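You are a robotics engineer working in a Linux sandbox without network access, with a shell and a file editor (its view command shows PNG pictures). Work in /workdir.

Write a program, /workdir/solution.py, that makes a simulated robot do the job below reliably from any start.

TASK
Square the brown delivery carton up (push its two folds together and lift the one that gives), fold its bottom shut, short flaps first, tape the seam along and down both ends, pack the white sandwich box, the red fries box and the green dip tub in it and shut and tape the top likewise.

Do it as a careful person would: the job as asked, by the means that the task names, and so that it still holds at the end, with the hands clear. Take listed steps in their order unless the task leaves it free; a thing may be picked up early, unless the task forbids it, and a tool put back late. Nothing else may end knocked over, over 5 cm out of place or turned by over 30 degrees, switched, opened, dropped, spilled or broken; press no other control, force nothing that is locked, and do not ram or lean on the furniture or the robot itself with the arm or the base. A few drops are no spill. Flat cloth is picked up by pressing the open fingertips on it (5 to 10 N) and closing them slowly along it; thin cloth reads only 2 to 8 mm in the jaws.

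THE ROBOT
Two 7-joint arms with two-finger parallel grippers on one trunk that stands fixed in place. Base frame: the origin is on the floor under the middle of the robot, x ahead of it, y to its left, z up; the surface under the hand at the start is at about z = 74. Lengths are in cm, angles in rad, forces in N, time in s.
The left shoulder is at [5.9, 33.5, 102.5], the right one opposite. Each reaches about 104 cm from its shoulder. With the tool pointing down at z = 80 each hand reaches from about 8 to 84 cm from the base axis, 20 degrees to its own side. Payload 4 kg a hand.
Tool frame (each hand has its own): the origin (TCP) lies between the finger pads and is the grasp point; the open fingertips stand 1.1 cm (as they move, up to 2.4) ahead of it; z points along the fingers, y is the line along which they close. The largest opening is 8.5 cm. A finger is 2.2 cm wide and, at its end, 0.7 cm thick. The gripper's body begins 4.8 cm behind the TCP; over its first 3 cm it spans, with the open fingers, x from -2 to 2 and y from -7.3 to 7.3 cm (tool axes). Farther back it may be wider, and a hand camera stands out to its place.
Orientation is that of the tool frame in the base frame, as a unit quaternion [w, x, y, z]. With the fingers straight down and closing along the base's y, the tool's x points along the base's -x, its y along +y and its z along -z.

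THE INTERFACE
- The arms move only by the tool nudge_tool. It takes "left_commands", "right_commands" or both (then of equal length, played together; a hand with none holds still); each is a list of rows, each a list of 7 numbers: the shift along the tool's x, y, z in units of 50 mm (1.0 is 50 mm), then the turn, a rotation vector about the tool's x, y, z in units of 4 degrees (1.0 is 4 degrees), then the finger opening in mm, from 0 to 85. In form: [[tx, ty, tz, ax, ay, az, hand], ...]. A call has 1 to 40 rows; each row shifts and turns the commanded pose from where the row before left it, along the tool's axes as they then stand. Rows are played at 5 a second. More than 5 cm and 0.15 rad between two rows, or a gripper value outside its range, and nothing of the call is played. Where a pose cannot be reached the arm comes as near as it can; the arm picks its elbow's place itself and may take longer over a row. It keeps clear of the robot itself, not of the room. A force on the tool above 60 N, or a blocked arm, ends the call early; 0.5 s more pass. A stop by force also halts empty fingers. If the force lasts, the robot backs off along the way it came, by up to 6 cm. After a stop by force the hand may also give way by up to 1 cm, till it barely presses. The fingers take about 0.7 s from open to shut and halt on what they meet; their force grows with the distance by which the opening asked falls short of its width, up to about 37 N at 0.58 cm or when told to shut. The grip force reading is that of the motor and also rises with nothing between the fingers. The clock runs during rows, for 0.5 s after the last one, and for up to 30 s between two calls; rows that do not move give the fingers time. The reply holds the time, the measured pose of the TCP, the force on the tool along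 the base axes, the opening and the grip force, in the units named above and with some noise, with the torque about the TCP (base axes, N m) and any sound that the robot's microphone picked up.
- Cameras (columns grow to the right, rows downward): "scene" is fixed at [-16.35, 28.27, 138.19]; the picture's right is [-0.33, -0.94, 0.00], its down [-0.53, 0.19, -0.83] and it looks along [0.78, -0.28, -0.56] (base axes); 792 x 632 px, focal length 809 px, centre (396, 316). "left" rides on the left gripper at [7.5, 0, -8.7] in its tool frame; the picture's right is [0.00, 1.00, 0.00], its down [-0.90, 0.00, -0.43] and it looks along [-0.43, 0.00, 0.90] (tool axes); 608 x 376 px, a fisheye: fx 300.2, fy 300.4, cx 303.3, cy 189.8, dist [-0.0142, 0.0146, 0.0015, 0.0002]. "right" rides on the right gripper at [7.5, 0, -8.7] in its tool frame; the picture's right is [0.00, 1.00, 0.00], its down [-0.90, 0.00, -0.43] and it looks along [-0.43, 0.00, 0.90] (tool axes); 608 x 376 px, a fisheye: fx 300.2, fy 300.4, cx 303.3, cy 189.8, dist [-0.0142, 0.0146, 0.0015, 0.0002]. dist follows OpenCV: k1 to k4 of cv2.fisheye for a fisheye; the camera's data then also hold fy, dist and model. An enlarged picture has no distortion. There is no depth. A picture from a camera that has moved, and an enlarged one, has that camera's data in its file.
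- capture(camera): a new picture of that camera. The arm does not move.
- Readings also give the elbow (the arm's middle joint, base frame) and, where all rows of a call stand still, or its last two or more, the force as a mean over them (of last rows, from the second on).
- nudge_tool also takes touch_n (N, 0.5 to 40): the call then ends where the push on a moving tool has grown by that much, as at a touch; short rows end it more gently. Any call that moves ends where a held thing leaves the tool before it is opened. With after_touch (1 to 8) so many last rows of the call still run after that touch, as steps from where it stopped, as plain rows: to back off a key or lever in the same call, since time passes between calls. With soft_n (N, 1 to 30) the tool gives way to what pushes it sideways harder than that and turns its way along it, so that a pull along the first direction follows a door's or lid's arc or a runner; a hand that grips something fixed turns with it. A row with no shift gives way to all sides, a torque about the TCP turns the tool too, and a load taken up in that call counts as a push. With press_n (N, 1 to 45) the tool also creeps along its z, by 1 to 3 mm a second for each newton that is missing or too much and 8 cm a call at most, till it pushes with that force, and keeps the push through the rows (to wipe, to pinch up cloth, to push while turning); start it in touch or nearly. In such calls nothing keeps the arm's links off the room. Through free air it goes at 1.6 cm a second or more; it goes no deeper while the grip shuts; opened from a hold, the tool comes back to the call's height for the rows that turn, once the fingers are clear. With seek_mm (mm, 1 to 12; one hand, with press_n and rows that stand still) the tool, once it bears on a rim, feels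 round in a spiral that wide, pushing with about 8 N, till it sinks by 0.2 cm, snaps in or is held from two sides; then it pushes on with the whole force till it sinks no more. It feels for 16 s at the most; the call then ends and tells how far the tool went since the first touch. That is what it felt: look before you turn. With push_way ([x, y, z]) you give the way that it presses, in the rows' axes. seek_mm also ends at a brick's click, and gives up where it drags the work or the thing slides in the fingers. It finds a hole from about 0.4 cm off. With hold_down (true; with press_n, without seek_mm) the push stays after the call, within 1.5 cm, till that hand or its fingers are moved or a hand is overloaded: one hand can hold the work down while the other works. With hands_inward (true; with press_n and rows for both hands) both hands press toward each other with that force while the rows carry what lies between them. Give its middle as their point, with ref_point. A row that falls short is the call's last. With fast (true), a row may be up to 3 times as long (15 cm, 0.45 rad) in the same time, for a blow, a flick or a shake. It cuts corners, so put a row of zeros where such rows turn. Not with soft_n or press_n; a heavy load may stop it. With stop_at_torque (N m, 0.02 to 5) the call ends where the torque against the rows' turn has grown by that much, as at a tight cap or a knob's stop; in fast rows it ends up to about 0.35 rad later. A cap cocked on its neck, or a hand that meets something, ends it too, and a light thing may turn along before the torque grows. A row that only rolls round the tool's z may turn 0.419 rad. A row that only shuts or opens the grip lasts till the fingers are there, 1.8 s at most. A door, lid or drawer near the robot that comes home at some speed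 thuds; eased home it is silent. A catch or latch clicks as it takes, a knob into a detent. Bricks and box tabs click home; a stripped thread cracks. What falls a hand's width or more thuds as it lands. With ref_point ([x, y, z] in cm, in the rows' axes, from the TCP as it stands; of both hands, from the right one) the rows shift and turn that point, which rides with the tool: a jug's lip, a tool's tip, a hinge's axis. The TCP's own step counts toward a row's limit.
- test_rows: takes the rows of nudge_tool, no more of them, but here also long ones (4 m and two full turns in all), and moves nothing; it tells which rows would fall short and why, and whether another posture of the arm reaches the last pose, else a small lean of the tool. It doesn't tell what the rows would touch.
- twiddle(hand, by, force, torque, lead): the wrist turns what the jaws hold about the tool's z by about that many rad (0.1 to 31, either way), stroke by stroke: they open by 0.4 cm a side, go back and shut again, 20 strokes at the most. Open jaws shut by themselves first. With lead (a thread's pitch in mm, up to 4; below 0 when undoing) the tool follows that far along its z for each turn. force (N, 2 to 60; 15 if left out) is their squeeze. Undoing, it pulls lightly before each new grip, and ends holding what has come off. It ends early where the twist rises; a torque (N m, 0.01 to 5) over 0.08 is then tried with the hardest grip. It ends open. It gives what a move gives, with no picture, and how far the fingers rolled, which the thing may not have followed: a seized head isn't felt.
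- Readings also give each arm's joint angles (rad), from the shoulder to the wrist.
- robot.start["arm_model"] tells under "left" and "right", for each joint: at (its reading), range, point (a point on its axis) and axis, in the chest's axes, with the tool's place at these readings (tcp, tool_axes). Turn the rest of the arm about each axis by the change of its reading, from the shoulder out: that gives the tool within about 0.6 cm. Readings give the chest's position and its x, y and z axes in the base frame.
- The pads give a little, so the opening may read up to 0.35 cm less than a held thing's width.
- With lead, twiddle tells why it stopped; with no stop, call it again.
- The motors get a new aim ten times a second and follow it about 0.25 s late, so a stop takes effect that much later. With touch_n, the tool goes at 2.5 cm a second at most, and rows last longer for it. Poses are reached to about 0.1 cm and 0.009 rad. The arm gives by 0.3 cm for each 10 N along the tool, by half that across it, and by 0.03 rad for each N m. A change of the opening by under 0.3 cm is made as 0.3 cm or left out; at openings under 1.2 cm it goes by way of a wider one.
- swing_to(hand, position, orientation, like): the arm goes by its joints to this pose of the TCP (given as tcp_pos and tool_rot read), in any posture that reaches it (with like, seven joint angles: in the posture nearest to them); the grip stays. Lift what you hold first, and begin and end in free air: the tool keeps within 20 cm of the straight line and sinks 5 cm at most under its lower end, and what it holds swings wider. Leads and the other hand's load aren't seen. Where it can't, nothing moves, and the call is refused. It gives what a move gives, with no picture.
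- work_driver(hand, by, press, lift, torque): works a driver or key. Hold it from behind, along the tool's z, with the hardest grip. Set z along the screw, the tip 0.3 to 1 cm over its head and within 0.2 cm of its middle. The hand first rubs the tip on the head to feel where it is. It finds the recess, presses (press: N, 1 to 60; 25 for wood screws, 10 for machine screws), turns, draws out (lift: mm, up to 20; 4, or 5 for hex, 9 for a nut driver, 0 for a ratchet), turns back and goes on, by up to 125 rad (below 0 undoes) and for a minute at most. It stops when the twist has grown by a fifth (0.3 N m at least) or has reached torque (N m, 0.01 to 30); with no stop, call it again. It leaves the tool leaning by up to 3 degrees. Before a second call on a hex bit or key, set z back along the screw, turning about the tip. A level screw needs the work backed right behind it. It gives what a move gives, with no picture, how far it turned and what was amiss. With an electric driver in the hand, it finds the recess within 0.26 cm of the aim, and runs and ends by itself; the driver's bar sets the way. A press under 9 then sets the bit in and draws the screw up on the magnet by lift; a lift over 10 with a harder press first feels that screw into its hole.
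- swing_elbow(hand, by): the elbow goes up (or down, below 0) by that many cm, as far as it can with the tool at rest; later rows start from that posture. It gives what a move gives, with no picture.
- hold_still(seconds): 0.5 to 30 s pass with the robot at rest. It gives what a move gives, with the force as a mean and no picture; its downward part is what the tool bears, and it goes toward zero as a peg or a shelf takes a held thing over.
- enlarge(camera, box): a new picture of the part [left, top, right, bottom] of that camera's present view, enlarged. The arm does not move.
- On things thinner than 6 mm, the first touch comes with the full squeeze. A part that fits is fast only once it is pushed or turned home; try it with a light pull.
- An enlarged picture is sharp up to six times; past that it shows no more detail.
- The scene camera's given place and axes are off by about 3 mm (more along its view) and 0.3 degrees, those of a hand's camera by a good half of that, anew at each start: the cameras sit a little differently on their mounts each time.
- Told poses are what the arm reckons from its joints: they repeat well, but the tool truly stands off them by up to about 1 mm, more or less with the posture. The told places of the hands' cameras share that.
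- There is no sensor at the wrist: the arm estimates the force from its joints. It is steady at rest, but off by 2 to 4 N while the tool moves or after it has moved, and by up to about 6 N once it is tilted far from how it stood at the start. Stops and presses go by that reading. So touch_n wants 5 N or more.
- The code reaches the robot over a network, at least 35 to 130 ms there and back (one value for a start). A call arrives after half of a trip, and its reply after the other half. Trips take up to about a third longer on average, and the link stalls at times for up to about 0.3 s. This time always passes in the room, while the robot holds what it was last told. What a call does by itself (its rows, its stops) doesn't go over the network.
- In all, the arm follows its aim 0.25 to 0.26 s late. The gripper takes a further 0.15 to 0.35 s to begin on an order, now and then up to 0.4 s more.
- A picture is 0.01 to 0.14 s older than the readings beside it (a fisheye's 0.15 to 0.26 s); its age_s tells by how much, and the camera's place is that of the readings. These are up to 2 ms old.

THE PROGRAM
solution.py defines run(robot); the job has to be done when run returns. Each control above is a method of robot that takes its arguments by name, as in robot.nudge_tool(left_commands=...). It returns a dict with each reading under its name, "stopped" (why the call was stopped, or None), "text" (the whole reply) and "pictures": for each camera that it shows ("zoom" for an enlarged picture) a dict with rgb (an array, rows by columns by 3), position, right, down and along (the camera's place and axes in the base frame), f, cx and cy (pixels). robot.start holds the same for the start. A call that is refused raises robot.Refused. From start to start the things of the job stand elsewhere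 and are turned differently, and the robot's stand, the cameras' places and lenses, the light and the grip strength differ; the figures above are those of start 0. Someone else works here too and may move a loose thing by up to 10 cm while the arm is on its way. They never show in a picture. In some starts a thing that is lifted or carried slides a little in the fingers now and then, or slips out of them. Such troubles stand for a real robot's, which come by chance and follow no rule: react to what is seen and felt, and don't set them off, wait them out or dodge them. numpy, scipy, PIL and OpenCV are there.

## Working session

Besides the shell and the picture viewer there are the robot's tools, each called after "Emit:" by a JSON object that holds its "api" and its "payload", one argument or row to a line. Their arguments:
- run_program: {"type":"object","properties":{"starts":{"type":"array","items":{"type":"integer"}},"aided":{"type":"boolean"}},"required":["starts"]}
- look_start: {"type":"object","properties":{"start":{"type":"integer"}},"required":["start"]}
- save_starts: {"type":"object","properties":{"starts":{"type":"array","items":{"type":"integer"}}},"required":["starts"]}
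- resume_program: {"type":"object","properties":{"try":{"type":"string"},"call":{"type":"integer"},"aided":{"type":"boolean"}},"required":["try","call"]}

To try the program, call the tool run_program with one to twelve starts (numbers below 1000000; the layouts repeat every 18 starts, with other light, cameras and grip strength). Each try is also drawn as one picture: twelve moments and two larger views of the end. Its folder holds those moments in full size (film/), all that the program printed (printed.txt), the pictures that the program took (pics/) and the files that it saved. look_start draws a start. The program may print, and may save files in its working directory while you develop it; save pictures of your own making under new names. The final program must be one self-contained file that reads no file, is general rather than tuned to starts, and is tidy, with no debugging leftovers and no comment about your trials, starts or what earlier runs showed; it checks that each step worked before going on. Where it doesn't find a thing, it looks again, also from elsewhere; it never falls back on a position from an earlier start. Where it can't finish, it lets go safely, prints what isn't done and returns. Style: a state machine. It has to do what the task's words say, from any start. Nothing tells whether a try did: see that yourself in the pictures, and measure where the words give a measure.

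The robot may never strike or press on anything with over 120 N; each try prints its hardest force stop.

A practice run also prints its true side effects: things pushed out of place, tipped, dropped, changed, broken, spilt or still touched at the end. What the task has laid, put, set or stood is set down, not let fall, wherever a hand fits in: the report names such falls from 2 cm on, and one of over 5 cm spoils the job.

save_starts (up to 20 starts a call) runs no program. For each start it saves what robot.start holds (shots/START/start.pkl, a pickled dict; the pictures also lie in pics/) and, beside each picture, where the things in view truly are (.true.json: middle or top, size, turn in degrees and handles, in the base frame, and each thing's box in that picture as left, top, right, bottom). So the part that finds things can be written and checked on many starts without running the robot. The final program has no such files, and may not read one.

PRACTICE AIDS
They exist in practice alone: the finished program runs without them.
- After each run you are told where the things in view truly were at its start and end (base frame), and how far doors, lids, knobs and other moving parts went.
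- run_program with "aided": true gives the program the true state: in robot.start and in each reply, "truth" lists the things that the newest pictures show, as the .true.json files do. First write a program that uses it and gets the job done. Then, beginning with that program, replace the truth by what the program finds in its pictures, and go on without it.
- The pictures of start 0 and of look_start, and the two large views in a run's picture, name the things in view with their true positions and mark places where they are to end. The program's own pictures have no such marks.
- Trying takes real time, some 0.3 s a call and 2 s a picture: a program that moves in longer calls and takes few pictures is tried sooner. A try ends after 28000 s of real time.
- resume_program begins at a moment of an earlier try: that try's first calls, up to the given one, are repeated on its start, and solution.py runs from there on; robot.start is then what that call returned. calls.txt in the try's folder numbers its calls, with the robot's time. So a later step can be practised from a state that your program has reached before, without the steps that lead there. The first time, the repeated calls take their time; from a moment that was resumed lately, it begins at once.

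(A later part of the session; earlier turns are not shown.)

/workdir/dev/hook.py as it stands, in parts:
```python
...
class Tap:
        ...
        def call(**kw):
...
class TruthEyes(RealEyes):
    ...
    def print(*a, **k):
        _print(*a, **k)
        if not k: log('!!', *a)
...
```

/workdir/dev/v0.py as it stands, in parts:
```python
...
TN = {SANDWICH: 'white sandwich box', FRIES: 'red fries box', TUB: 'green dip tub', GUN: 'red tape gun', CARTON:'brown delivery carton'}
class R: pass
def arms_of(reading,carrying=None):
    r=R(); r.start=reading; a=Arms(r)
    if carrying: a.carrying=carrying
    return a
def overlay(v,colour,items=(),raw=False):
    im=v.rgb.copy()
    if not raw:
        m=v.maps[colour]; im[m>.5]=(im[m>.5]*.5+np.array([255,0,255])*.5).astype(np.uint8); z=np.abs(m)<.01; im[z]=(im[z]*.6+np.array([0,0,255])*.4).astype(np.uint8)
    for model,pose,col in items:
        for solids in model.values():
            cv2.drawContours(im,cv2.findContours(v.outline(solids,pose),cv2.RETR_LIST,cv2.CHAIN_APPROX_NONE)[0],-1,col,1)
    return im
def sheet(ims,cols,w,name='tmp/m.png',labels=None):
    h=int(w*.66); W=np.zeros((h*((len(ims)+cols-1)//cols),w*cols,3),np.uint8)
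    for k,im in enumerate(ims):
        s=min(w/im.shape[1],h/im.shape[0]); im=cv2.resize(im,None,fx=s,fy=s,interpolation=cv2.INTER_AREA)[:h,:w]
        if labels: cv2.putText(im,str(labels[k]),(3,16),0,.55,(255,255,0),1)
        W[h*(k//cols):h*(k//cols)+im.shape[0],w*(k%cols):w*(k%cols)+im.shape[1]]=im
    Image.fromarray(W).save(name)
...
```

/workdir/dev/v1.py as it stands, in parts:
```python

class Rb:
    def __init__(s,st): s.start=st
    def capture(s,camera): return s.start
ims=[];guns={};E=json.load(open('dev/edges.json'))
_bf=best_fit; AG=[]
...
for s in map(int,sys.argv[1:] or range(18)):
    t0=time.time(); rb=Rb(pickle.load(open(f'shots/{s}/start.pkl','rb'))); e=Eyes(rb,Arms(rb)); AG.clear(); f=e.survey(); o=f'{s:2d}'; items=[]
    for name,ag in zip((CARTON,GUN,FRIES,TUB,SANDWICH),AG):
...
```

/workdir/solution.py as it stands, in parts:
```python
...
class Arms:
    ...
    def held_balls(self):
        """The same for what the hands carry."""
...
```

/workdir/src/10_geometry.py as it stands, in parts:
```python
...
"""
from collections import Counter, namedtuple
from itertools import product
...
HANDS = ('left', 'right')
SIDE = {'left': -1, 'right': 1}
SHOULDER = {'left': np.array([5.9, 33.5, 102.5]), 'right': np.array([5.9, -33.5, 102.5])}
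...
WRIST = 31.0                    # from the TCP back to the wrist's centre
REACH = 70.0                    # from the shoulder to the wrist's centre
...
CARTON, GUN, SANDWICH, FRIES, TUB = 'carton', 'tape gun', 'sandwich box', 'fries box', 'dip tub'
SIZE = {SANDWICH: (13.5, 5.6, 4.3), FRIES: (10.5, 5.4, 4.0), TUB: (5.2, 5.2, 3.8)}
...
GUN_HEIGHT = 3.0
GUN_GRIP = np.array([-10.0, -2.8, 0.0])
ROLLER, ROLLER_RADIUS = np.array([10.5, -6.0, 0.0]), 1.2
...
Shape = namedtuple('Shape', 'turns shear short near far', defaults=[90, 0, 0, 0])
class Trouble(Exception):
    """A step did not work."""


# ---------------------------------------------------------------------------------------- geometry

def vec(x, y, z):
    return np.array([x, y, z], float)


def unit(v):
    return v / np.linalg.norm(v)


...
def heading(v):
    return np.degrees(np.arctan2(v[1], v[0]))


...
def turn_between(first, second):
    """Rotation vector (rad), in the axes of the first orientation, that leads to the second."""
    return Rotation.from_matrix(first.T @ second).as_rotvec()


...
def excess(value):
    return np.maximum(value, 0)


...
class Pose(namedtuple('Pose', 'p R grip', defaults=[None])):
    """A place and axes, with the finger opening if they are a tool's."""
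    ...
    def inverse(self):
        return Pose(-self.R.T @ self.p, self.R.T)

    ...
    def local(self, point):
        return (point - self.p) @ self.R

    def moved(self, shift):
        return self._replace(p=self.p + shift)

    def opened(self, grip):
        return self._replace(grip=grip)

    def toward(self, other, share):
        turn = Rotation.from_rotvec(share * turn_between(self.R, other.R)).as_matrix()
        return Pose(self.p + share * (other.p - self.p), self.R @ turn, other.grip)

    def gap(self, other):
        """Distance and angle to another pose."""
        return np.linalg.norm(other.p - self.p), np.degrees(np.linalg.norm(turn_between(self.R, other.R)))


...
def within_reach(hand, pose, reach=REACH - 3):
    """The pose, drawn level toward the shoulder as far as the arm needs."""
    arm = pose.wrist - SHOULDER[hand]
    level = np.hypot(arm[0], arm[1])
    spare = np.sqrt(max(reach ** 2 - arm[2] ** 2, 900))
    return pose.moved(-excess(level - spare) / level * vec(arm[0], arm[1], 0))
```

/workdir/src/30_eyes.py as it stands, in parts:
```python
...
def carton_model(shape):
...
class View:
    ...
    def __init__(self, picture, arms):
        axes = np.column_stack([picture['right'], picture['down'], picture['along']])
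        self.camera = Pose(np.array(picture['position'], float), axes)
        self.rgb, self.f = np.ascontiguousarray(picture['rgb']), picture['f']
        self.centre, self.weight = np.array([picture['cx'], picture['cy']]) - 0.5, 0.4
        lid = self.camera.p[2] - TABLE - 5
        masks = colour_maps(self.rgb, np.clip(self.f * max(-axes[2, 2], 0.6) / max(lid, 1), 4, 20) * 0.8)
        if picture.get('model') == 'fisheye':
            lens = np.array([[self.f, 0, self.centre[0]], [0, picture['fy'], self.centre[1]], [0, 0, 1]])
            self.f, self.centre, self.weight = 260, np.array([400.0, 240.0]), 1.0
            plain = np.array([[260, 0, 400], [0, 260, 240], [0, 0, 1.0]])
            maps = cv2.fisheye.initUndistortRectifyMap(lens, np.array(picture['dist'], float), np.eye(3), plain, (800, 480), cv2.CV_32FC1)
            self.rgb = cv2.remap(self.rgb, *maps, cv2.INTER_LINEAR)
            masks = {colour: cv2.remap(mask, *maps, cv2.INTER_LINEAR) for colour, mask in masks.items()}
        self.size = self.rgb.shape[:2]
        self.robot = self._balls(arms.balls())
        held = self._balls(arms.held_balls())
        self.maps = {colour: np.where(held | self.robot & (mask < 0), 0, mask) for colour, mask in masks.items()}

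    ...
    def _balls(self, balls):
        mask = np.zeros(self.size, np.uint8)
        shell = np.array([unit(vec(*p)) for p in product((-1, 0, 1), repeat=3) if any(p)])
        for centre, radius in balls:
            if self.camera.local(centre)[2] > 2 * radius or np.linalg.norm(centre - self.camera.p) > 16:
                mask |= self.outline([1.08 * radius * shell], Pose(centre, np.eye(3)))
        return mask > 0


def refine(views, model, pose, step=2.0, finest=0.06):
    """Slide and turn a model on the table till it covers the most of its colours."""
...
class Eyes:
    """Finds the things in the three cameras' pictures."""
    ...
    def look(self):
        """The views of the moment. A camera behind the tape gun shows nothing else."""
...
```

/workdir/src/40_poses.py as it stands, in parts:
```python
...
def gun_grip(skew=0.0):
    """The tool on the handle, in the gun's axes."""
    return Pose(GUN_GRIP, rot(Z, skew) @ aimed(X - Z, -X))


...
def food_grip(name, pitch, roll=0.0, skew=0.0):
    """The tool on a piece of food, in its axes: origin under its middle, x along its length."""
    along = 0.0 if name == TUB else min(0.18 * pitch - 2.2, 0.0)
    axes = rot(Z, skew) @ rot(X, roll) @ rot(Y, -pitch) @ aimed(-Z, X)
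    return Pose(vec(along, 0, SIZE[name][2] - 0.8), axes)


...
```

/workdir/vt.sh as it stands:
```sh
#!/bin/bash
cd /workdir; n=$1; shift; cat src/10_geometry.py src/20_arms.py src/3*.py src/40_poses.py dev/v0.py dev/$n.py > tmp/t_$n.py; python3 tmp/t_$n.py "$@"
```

```bash
cd /workdir && cp -r src tmp/src_023 && cat > src/20_arms.py <<'E'
# -------------------------------------------------------------------------------------------- arms

def chain(*links):
    """Rows of centre and radius of the balls that cover rods, each given by its ends and its radius."""
    return np.array([[*centre, radius] for a, b, radius in links
                     for centre in np.linspace(a, b, 2 + int(1.3 * np.linalg.norm(b - a) / radius))])


def placed(balls, pose):
    return np.column_stack([pose.point(balls[:, :3]), balls[:, 3]])


def hand_balls(width):
    """The hand up to the wrist, in the tool's axes."""
    links = [(-WRIST * Z, -12 * Z, 5.0), (vec(-3, 0, -10), vec(8, 0, -10), 3.0), (vec(5.5, -3, -16), vec(5.5, 3, -16), 3.2)]
    for side in (-1, 1):
        pad, knuckle = vec(0, side * (width / 2 + 0.6), -2), vec(0, side * (4.2 + 0.175 * width), -6)
        links += [(pad + 3.4 * Z, pad, 1.5), (pad - Z, knuckle, 2.2), (knuckle, -9 * Z, 2.6), (pad - Z, -8 * Z, 2.0)]
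    return chain(*links)


def thing_balls(name):
    """A thing that is carried, in its own axes."""
    if name == GUN:
        return chain((vec(-18, -2.8, 0), vec(-6, -2.8, 0), 2.5), (0 * X, 0.1 * X, 7.0), (vec(6, -3, 0), ROLLER, 4.0))
    length, width, height = SIZE[name]
    end = vec(max(length / 2 - 2, 0.1), 0, 0)
    return chain((height / 2 * Z - end, height / 2 * Z + end, 4.0))


class Linkage:
    """The joints of one arm, after the model that the robot gives. It takes many postures at once."""

    def __init__(self, start, hand):
        model = {key: np.array(value, float) for key, value in start['arm_model'][hand].items()}
        chest = Pose(np.array(start['chest position'], float), np.array(start['chest axes'], float).T)
        self.hand, self.rest, self.ends = hand, model['at'], model['range'][:, 1] - 0.02
        self.points, self.axes = chest.point(model['point']), model['axis'] @ chest.R.T
        self.tool = chest @ Pose(model['tcp'], Rotation.from_matrix(model['tool_axes'].T).as_matrix())

    def forward(self, joints):
        """The tool's places and axes, and a point on and the way of each joint's axis."""
        place, frame, points, axes = np.zeros((len(joints), 3)), np.tile(np.eye(3), (len(joints), 1, 1)), [], []
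        for point, axis, angles in zip(self.points, self.axes, (joints - self.rest).T):
            points.append(place + frame @ point)
            axes.append(frame @ axis)
            frame = frame @ Rotation.from_rotvec(np.outer(angles, axis)).as_matrix()
            place = points[-1] - frame @ point
        return place + frame @ self.tool.p, frame @ self.tool.R, np.stack(points, 1), np.stack(axes, 1)

    def poses(self, joints):
        return [Pose(*pair) for pair in zip(*self.forward(joints)[:2])]

    def approach(self, joints, goal, rounds):
        """The nearest postures that reach the goal, and by how much they miss it."""
        for _ in range(rounds):
            place, frame, points, axes = self.forward(joints)
            miss = np.hstack([(goal.p - place) / 30, Rotation.from_matrix(goal.R @ frame.swapaxes(1, 2)).as_rotvec()])
            rates = np.dstack([np.cross(axes, place[:, None] - points) / 30, axes])
            step = (rates @ np.linalg.solve(rates.swapaxes(1, 2) @ rates + 0.002 * np.eye(6), miss[..., None]))[..., 0]
            joints = np.clip(joints + step / np.maximum(2.5 * np.abs(step).max(1, keepdims=True), 1), -self.ends, self.ends)
        return joints, np.linalg.norm(miss, axis=1)

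    def strain(self, joints, way):
        """How badly the postures suit a way: joints near their ends, a straight wrist, an elbow turned in."""
        worst = np.zeros(len(joints))
        for goal in way:
            joints, miss = self.approach(joints, goal, 3)
            tight = excess(np.array([0.6, 0.3, 0.6, 0.1, 0.7, 0.3, 0.6]) - self.ends + np.abs(joints)).sum(1)
            elbow = excess(joints[:, 2] - 0.2) + excess(-1.3 - joints[:, 2]) + 2 * excess(joints[:, 1] - 1.3)
            straight = excess(0.35 - np.abs(joints[:, 5]))
            worst = np.maximum(worst, 60 * excess(miss - 0.005) + 4 * tight + 0.8 * elbow + 5 * straight)
        return worst

    def best_posture(self, now, way):
        """The posture at the start of a way that suits it best, and its strain."""
        bearing = SIDE[self.hand] * np.radians(heading(way[0].wrist - SHOULDER[self.hand]))
        seeds = [[bearing + 0.6 * elbow, 0.7, elbow, 1.6, roll, bend, spin] for elbow, roll, bend, spin in
                 product((-1.2, -0.6, 0, 0.6, 1.2), (-1, 1), (-0.9, 0.9), (-2, 0, 2))]
        joints, miss = self.approach(np.array([now, *seeds]), way[0], 25)
        joints = joints[(miss < miss.min() + 0.004)]
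        strain = self.strain(joints, way) + 10 * excess(-joints[:, 3])
        best = np.argmin(strain + 0.06 * np.abs(joints - now).max(1))
        return joints[best], strain[best]

    def legs(self, start, end):
        """Postures that cut a swing into pieces in which the tool goes fairly straight."""
        places = self.forward(np.linspace(start, end, 9))[0]
        bow = np.linalg.norm(places - np.linspace(places[0], places[-1], 9), axis=1).max()
        if bow < 14 and places[:, 2].min() > places[[0, -1], 2].min() - 3:
            return [end]
        return self.legs(start, (start + end) / 2) + self.legs((start + end) / 2, end)


def in_steps(starts, ways, step, turn):
    """The hands' ways as rows of poses, the same number for each hand."""
    rows, last = [], starts
    for index in range(max(map(len, ways.values()))):
        goals = {hand: way[min(index, len(way) - 1)] for hand, way in ways.items()}
        goals = {hand: goal.opened(last[hand].grip) if goal.grip is None else goal for hand, goal in goals.items()}
        need = max(max(np.array(last[hand].gap(goal)) / (step, turn)) for hand, goal in goals.items())
        count = max(1, int(np.ceil(need - 1e-6)))
        rows += [{hand: last[hand].toward(goal, k / count) for hand, goal in goals.items()} for k in range(1, count + 1)]
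        last = goals
    return rows


def listed(way):
    return [way] if isinstance(way, Pose) else list(way)


class Arms:
    """Moves the hands through absolute poses and keeps the newest readings."""

    def __init__(self, robot, clearance):
        self.robot, self.clearance = robot, clearance
        self.reading = robot.start
        self.linkage = {hand: Linkage(robot.start, hand) for hand in HANDS}
        self.aim = {hand: self.pose(hand).opened(min(85.0, 10 * self.width(hand))) for hand in HANDS}
        self.carrying = dict.fromkeys(HANDS)
        self.held = dict.fromkeys(HANDS)    # the tool, in the axes of the thing that it carries
        self.heard = ''

    def pose(self, hand):
        w, x, y, z = self.reading[hand + '_tool_rot']
        return Pose(np.array(self.reading[hand + '_tcp_pos'], float), Rotation.from_quat([x, y, z, w]).as_matrix())

    def joints(self, hand):
        return np.array(self.reading[hand + '_joint angles'], float)

    def force(self, hand):
        return np.array(self.reading[hand + '_ft_force'], float)

    def width(self, hand):
        return self.reading[hand + '_width']

    def lag(self, hand):
        """How far a load keeps the tool from its aim."""
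        return self.pose(hand).p - self.aim[hand].p

    def spread(self, box):
        """How far the carton keeps the hands apart."""
        return (self.lag('right') - self.lag('left')) @ box.R[:, 0]

    def squeeze(self, box):
        """The mean force with which the hands push the carton's ends together."""
        return (self.force('right') - self.force('left')) @ box.R[:, 0] / 2

    def balls(self, hand):
        """Rows of centre and radius of balls that cover an arm."""
        tool, elbow = self.pose(hand), np.array(self.reading[hand + '_elbow'])
        return np.vstack([chain((SHOULDER[hand], elbow, 6.5), (elbow, tool.wrist, 6.0)), placed(hand_balls(self.width(hand)), tool)])

    def load(self, hand):
        """The same for what a hand carries, in the tool's axes."""
        return placed(thing_balls(self.carrying[hand]), self.held[hand].inverse()) if self.carrying[hand] else np.zeros((0, 4))

    def settle(self, *hands):
        """Take the measured poses for the aims."""
        for hand in hands:
            self.aim[hand] = self.pose(hand).opened(self.aim[hand].grip)

    def wait(self, seconds):
        self.reading = self.robot.hold_still(seconds=seconds)

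    def move(self, step=3.0, turn=8.0, hold=0, touch=None, **ways):
        """Lead hands through a pose or a list of poses each. Tells whether a touch ended the move."""
        rows = in_steps(self.aim, {hand: listed(way) for hand, way in ways.items()}, step, turn)
        rows += rows[-1:] * hold
        self.heard = ''
        while rows:
            if any(self.aim[hand].gap(goal)[0] > 4.9 or self.aim[hand].gap(goal)[1] > 8.5 for hand, goal in rows[0].items()):
                rows[:1] = in_steps(self.aim, {hand: [goal] for hand, goal in rows[0].items()}, step, turn)
            played, stop = self._play(rows[:40], touch)
            if stop and 'left the tool' not in stop:
                if touch and 'touch' in stop:
                    return True
                raise Trouble(f'an arm was stopped: {stop}')
            for hand, thing in self.carrying.items():
                if thing and (self.width(hand) < 1.0 or stop and hand in stop):
                    self.carrying[hand] = None
                    raise Trouble(f'the {thing} slipped out of the fingers')
            for hand, goal in rows[played - 1].items():
                distance, angle = self.aim[hand].gap(goal)
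                if not stop and (distance > 1.5 or angle > 6):
                    raise OutOfReach(f'the {hand} arm does not get there')
            rows = rows[played:]
        return False

    def shift(self, step=3.0, **shifts):
        self.move(step=step, **{hand: self.aim[hand].moved(shift) for hand, shift in shifts.items()})

    def set_fingers(self, hand, opening):
        self.move(hold=3, **{hand: self.aim[hand].opened(opening)})

    def travel(self, **ways):
        """Go through free air to the first pose of each way, into a posture that suits the rest of it."""
        arcs, swings = {}, {}
        for hand, way in ways.items():
            way, linkage, now = listed(way), self.linkage[hand], self.joints(hand)
            arc = self._arc(hand, way[0])
            strain = linkage.strain(now[None], self._dense(hand, self.aim[hand], arc + way[1:]))[0]
            posture, least = linkage.best_posture(now, self._dense(hand, way[0], way)) if strain > 0.5 else (None, 0)
            if strain < least + 0.7:
                arcs[hand] = arc
            else:
                swings[hand] = posture
        try:
            if arcs:
                self.move(step=4.0, hold=2, **arcs)
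        except OutOfReach:
            for hand in arcs:
                way = listed(ways[hand])
                swings[hand] = self.linkage[hand].best_posture(self.joints(hand), self._dense(hand, way[0], way))[0]
        for hand, posture in swings.items():
            self._swing(hand, posture, listed(ways[hand])[0])
        self.settle(*ways)

    @staticmethod
    def _dense(hand, start, way):
        return [row[hand] for row in in_steps({hand: start}, {hand: way}, 5.0, 12.0)]

    def _risk(self, hand, poses):
        """How near a hand and its load come to the things and to the other arm at these poses."""
        own, other = np.vstack([hand_balls(self.width(hand)), self.load(hand)]), HANDS[hand == 'left']
        balls = np.vstack([placed(own, pose) for pose in poses])
        others = np.vstack([self.balls(other), placed(self.load(other), self.pose(other))])
        apart = (np.linalg.norm(balls[:, None, :3] - others[:, :3], axis=2) - others[:, 3]).min(1)
        room = np.minimum(self.clearance(balls[:, :3]), apart) - balls[:, 3]
        return np.mean(excess(2.5 - room.reshape(len(poses), -1).min(1)) ** 2)

    def _arc(self, hand, goal):
        """The way to the goal, bowed up or toward the shoulder as far as the things in between need."""
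        start, shares = self.aim[hand], np.linspace(0, 1, 13)[1:]
        inward = unit((SHOULDER[hand] - (start.p + goal.p) / 2) * vec(1, 1, 0))
        bows = [(up, back) for up, back in product((0, 4, 9, 16), (0, 6, 14)) if up + back < 2 * max(start.gap(goal))] or [(0, 0)]

        def arc(up, back):
            way = [start.toward(goal, share).moved(min(1, 4 * share, 4 - 4 * share) * (up * Z + back * inward)) for share in shares]
            return [within_reach(hand, pose, REACH - 1) for pose in way[:-1]] + [goal]

        return arc(*min(bows, key=lambda bow: self._risk(hand, arc(*bow)) + 0.01 * sum(bow)))

    def _swing(self, hand, posture, goal):
        """Go by the joints, with the arm raised or turned aside as far as the things in between need."""
        linkage, now = self.linkage[hand], self.joints(hand)

        def corners(aside, up):
            detour = np.array([aside, -up, 0, 0, 0, 0, 0])
            return [now, now + detour + 0.1 * (posture - now), posture + detour - 0.1 * (posture - now), posture]

        def risk(detour):
            path = np.vstack([np.linspace(a, b, 12) for a, b in zip(corners(*detour), corners(*detour)[1:])])
            return self._risk(hand, linkage.poses(path)) + 0.3 * np.abs(detour).sum() + 9 * excess(np.abs(path) - linkage.ends - 0.02).max()

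        detour = min(product((0, -0.25, 0.25, -0.5), (0, 0.15, 0.3, 0.5)), key=risk)
        stations = corners(*detour) if any(detour) else [now, posture]
        legs = [leg for a, b in zip(stations, stations[1:]) for leg in linkage.legs(a, b)]
        for joints, tool in zip(legs, linkage.poses(np.array(legs))[:-1] + [goal]):
            x, y, z, w = Rotation.from_matrix(tool.R).as_quat()
            self.reading = self.robot.swing_to(hand=hand, position=tool.p.tolist(), orientation=[w, x, y, z], like=joints.tolist())
            self.settle(hand)
            if self.pose(hand).gap(tool)[0] > 1.5:
                raise OutOfReach(f'the {hand} arm does not get there')
        self.move(hold=2, **{hand: self.aim[hand].opened(goal.grip)})

    def _play(self, rows, touch):
        """One call. Tells how many rows were played, and why it was stopped."""
        order = {'touch_n': touch} if touch else {}
        for hand in rows[0]:
            commands = order[hand + '_commands'] = []
            for last, pose in zip([self.aim[hand]] + [row[hand] for row in rows], (row[hand] for row in rows)):
                turn = turn_between(last.R, pose.R) / np.radians(4)
                commands.append([*map(float, (*last.local(pose.p) / 5, *turn, pose.grip))])
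        self.reading = self.robot.nudge_tool(**order)
        text, stop = self.reading['text'], self.reading['stopped']
        self.heard += ' '.join(line for line in text.splitlines() if line.startswith('heard'))
        short = dict(re.findall(r'(left|right) hand out of reach.*?row (\d+)', text))
        played = min(map(int, [*short.values(), *re.findall(r'row (\d+)', stop or '')[:1], len(rows)]))
        self.aim.update(rows[played - 1])
        self.settle(*short)
        if stop:
            self.settle(*(HANDS if 'measured one' in stop else rows[0]))
        return played, stop
E
python3 - <<'E'
import re
s=open('/workdir/src/10_geometry.py').read()
s=s.replace('from collections import','import re\nfrom collections import')
s=s.replace('''    """A step did not work."""
''','''    """A step did not work."""


class OutOfReach(Trouble):
    """An arm fell short of its way."""
''')
s=s.replace("GUN_GRIP = np.array([-10.0, -2.8, 0.0])","GUN_GRIP = np.array([-9.3, -2.8, 0.0])")
open('/workdir/src/10_geometry.py','w').write(s)
E
grep -h -o "STOP [^[=]*" runs/0[12]*/log.txt | sed 's/[0-9.]\+/N/g' | sort | uniq -c | sort -rn | head -20; grep -h -o "\['[^]]*\]" runs/0[12]*/log.txt | sed 's/[0-9.]\+/N/g' | cut -c1-150 | sort | uniq -c | sort -rn | head -20
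```

```text
     27 ['left hand out of reach, approached as far as the arm can: row N (row N: joint N, N at its end (N is at the shoulder); short by N cm and N rad)']
     27 ['left hand out of reach, approached as far as the arm can: row N (row N: joint N at its end (N is at the shoulder); short by N cm and N rad)']
     18 ['right hand out of reach, approached as far as the arm can: row N (row N: joint N at its end (N is at the shoulder); short by N cm and N rad)']
     15 ['heard: rip']
     11 ['right hand out of reach, approached as far as the arm can: row N (row N: joint N, N at its end (N is at the shoulder); short by N cm and N rad)']
      5 ['heard: rip, rip']
      4 ['heard: snap']
      2 ['heard: snap, rip']
      2 ['heard: rip, rip, rip, rip, rip']
      1 ['right hand out of reach, approached as far as the arm can: row N (row N: the arm is stretched; short by N cm and N rad)']
      1 ['heard: thud, thud']
      1 ['heard: rip, rip, rip, rip']
      1 ['heard: rip, rip, rip']
      1 ['C', 'white sandwich box', 'C inside', 'red fries box', 'green dip tub', 'C front bottom flap', 'C back bottom flap', 'C left bottom flap', 'red tapegrep: Unmatched [, [^, [:, [., or [=
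```

```bash
cd /workdir && grep -h -o "STOP .\{0,170\}" runs/0*/log.txt runs/0*/printed.txt 2>/dev/null | sed -e 's/ =>.*//' -e "s/ \['.*//" | sed 's/[0-9.]\+/N/g' | sort | uniq -c | sort -rn | head -12; grep -h "hand out of reach" runs/023_start4/log.txt | head -3 | cut -c1-420; ls runs | tail -30 | tr '\n' ' '
```

```text
      4 STOP stopped in row N (right hand): the arm was blocked; the commanded pose is now the measured one
      4 STOP  row N (right hand): the force on the tool passed its limit 
      3 STOP stopped in row N (left hand): the held thing left the tool; the commanded pose is now the measured one
      2 STOP stopped in row N (right hand): the arm was blocked (hand on something outside); the commanded pose is now the measured one
      1 STOP stopped in row N (right hand): the force on the tool changed by as much as was asked; the commanded pose now lies on the row's line, as far along as the tool got
      1 STOP stopped in row N (left hand): the force on the tool changed by as much as was asked; the commanded pose now lies on the row's line, as far along as the tool got
      1 STOP  row N (right hand): the held thing left the tool; the comma
      1 STOP  row N (right hand): the force on the tool changed by as muc
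      1 STOP  row N (left hand): the held thing left the tool; the comman
      1 STOP  row N (left hand): the force on the tool changed by as muc
[4] 10s close_in:78<find_carton:99 |l p(-17.1 4.3 16.9) e(-2.7 4.1 4.1) F(-0 1 1) q(0.1 1.4 -1.8 1.5 1.7 2.0 3.1) |r p(21.0 -7.4 18.8) e(-10.3 -6.7 5.5) F(-2 -1 1) q(-0.7 1.0 -1.0 1.3 0.4 0.9 1.5) ['left hand out of reach, approached as far as the arm can: row 12 (row 12: joint 7 at its end (1 is at the shoulder); short by 0.6 cm and 0.087 rad)'] => lw=2 d(0.0 0.0) 0 t0
[17] 40s square:164 |r p(13.7 -0.2 19.7) e(-1.5 -0.3 3.2) F(5 -0 3) ['right hand out of reach, approached as far as the arm can: row 1 (row 1: joint 4 at its end (1 is at the shoulder); short by 0.6 cm and 0.017 rad)'] => lw=92 d(0.9 -0.1) 0 t0
[18] 41s square:166 |l p(-14.0 0.4 4.1) e(3.5 -0.5 0.5) F(1 1 0) |r p(13.5 -0.2 18.8) e(9.7 -0.1 6.0) F(2 -1 1) ['right hand out of reach, approached as far as the arm can: row 2 (row 2: joint 4 at its end (1 is at the shoulder); short by 0.7 cm and 0.017 rad)'] => lw=93 d(0.4 -0.1) 0 t0
002_start4 003_start4 004_start4 005_start12 005_start14 006_start14 007_start12 008_start12 008_start5 009_start12 009_start14 010_start12 011_start12 012_start12 013_start12 014_start12 015_start12 016_start12 017_start12 018_start12 019_start12 020_start12 021_start12 022_start12 023_start0 023_start12 023_start4 
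```

```bash
cd /workdir && python3 - <<'E'
s=open('src/30_eyes.py').read()
s=s.replace('''        self.robot = self._balls(arms.balls())
        held = self._balls(arms.held_balls())
''','''        self.robot = self._balls(np.vstack([arms.balls(hand) for hand in HANDS]))
        held = self._balls(np.vstack([placed(arms.load(hand), arms.pose(hand)) for hand in HANDS]))
''')
s=s.replace('''        for centre, radius in balls:
''','''        for centre, radius in zip(balls[:, :3], balls[:, 3]):
''')
open('src/30_eyes.py','w').write(s)
s=open('dev/v0.py').read()
s=s.replace('''    r=R(); r.start=reading; a=Arms(r)
    if carrying: a.carrying=carrying
''','''    r=R(); r.start={**ST0,**reading}; a=Arms(r,None)
    if carrying:
        a.carrying=carrying
        for h,t in carrying.items():
            if t: a.held[h]=gun_grip() if t==GUN else food_grip(t,36 if t==TUB else 5)
''').replace('class R: pass','class R: pass\nST0=pickle.load(open("shots/0/start.pkl","rb"))')
s+='''
def unplain(v):
    if isinstance(v,tuple) and v and isinstance(v[0],str) and v[0]=='Pose': return Pose(v[1],v[2])
    if isinstance(v,tuple) and v and isinstance(v[0],str) and v[0]=='Shape': return Shape(*v[1:])
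    if isinstance(v,list): return [unplain(x) for x in v]
    return v
def load(f):
    r=pickle.load(open(f,'rb'))
    for k in ('guess','shape','shapes','held'):
        if k in r: r[k]=unplain(r[k])
    for p in r['pics'].values(): p['rgb']=cv2.imdecode(p['png'],1)
    return r
class Rb:
    def __init__(s,pics): s.pics=pics
    def capture(s,camera): return {'pictures':s.pics}
def eyes_of(r):
    a=arms_of(r['reading'],r['carrying'])
    if r.get('held'):
        for h,v in zip(HANDS,r['held']):
            if v: a.held[h]=v
    return Eyes(Rb(r['pics']),a)
'''
open('dev/v0.py','w').write(s)
s=open('dev/v1.py').read()
s=s.replace('''class Rb:
    def __init__(s,st): s.start=st
    def capture(s,camera): return s.start
''','').replace('''rb=Rb(pickle.load(open(f'shots/{s}/start.pkl','rb'))); e=Eyes(rb,Arms(rb))''','''st=pickle.load(open(f'shots/{s}/start.pkl','rb')); e=Eyes(Rb(st['pictures']),arms_of(st))''')
open('dev/v1.py','w').write(s)
E
cat > dev/v4.py <<'E'
ims=[]
for f in sys.argv[1:]:
    r=load(f); e=eyes_of(r); vs=e.look()
    sh=r.get('shape') or r['shapes'][0]
    m=carton_model(sh); p,sc=refine(vs,m,r['guess'],2,.2)
    print(f,[ (tuple(s),round(refine(vs,carton_model(s),r['guess'],2,.2)[1])) for s in r.get('shapes',[sh])])
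    ims+=[overlay(v,'brown',[(m,p,(0,255,0))],raw=True) for v in vs]
sheet(ims,3,660)
E
ls runs/023_start0/look* | tr '\n' ' ' | sed 's/runs.023_start0.look_//g'; ./vt.sh v4 runs/023_start0/look_0061_likeliest.pkl runs/023_start0/look_0152_likeliest.pkl 2>&1 | tail -3
```

```text
0003_likeliest.pkl 0003_survey.pkl 0009_carton.pkl 0025_likeliest.pkl 0032_carton.pkl 0044_likeliest.pkl 0050_carton.pkl 0061_likeliest.pkl 0066_carton.pkl 0082_carton.pkl 0093_likeliest.pkl 0099_gun.pkl 0109_carton.pkl 0140_gun.pkl 0147_likeliest.pkl 0153_carton.pkl 0160_carton.pkl 0172_likeliest.pkl 0178_carton.pkl 0190_likeliest.pkl 0199_food.pkl 0203_food.pkl 0212_carton.pkl 0219_inside.pkl 0227_food.pkl 0236_carton.pkl 0243_inside.pkl 0251_food.pkl 0260_carton.pkl 0267_inside.pkl 0271_carton.pkl 0282_likeliest.pkl 0287_carton.pkl 0303_carton.pkl 0314_likeliest.pkl 0320_gun.pkl 0330_carton.pkl 0360_gun.pkl 0369_likeliest.pkl     r=pickle.load(open(f,'rb'))
                  ~~~~^^^^^^^^
FileNotFoundError: [Errno 2] No such file or directory: 'runs/023_start0/look_0152_likeliest.pkl'
```

```bash
cd /workdir && ./vt.sh v4 runs/023_start0/look_{0061_likeliest,0147_likeliest,0178_carton}.pkl 2>&1 | tail -3
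```

```text
runs/023_start0/look_0061_likeliest.pkl [((1, 90, 77, 0, 0), 77072), ((1, 90, 20, 0, 0), 77072)]
runs/023_start0/look_0147_likeliest.pkl [((1, 90, 90, 90, 90), 66402)]
runs/023_start0/look_0178_carton.pkl [((2, 90, 0, 0, 0), 86836)]
```

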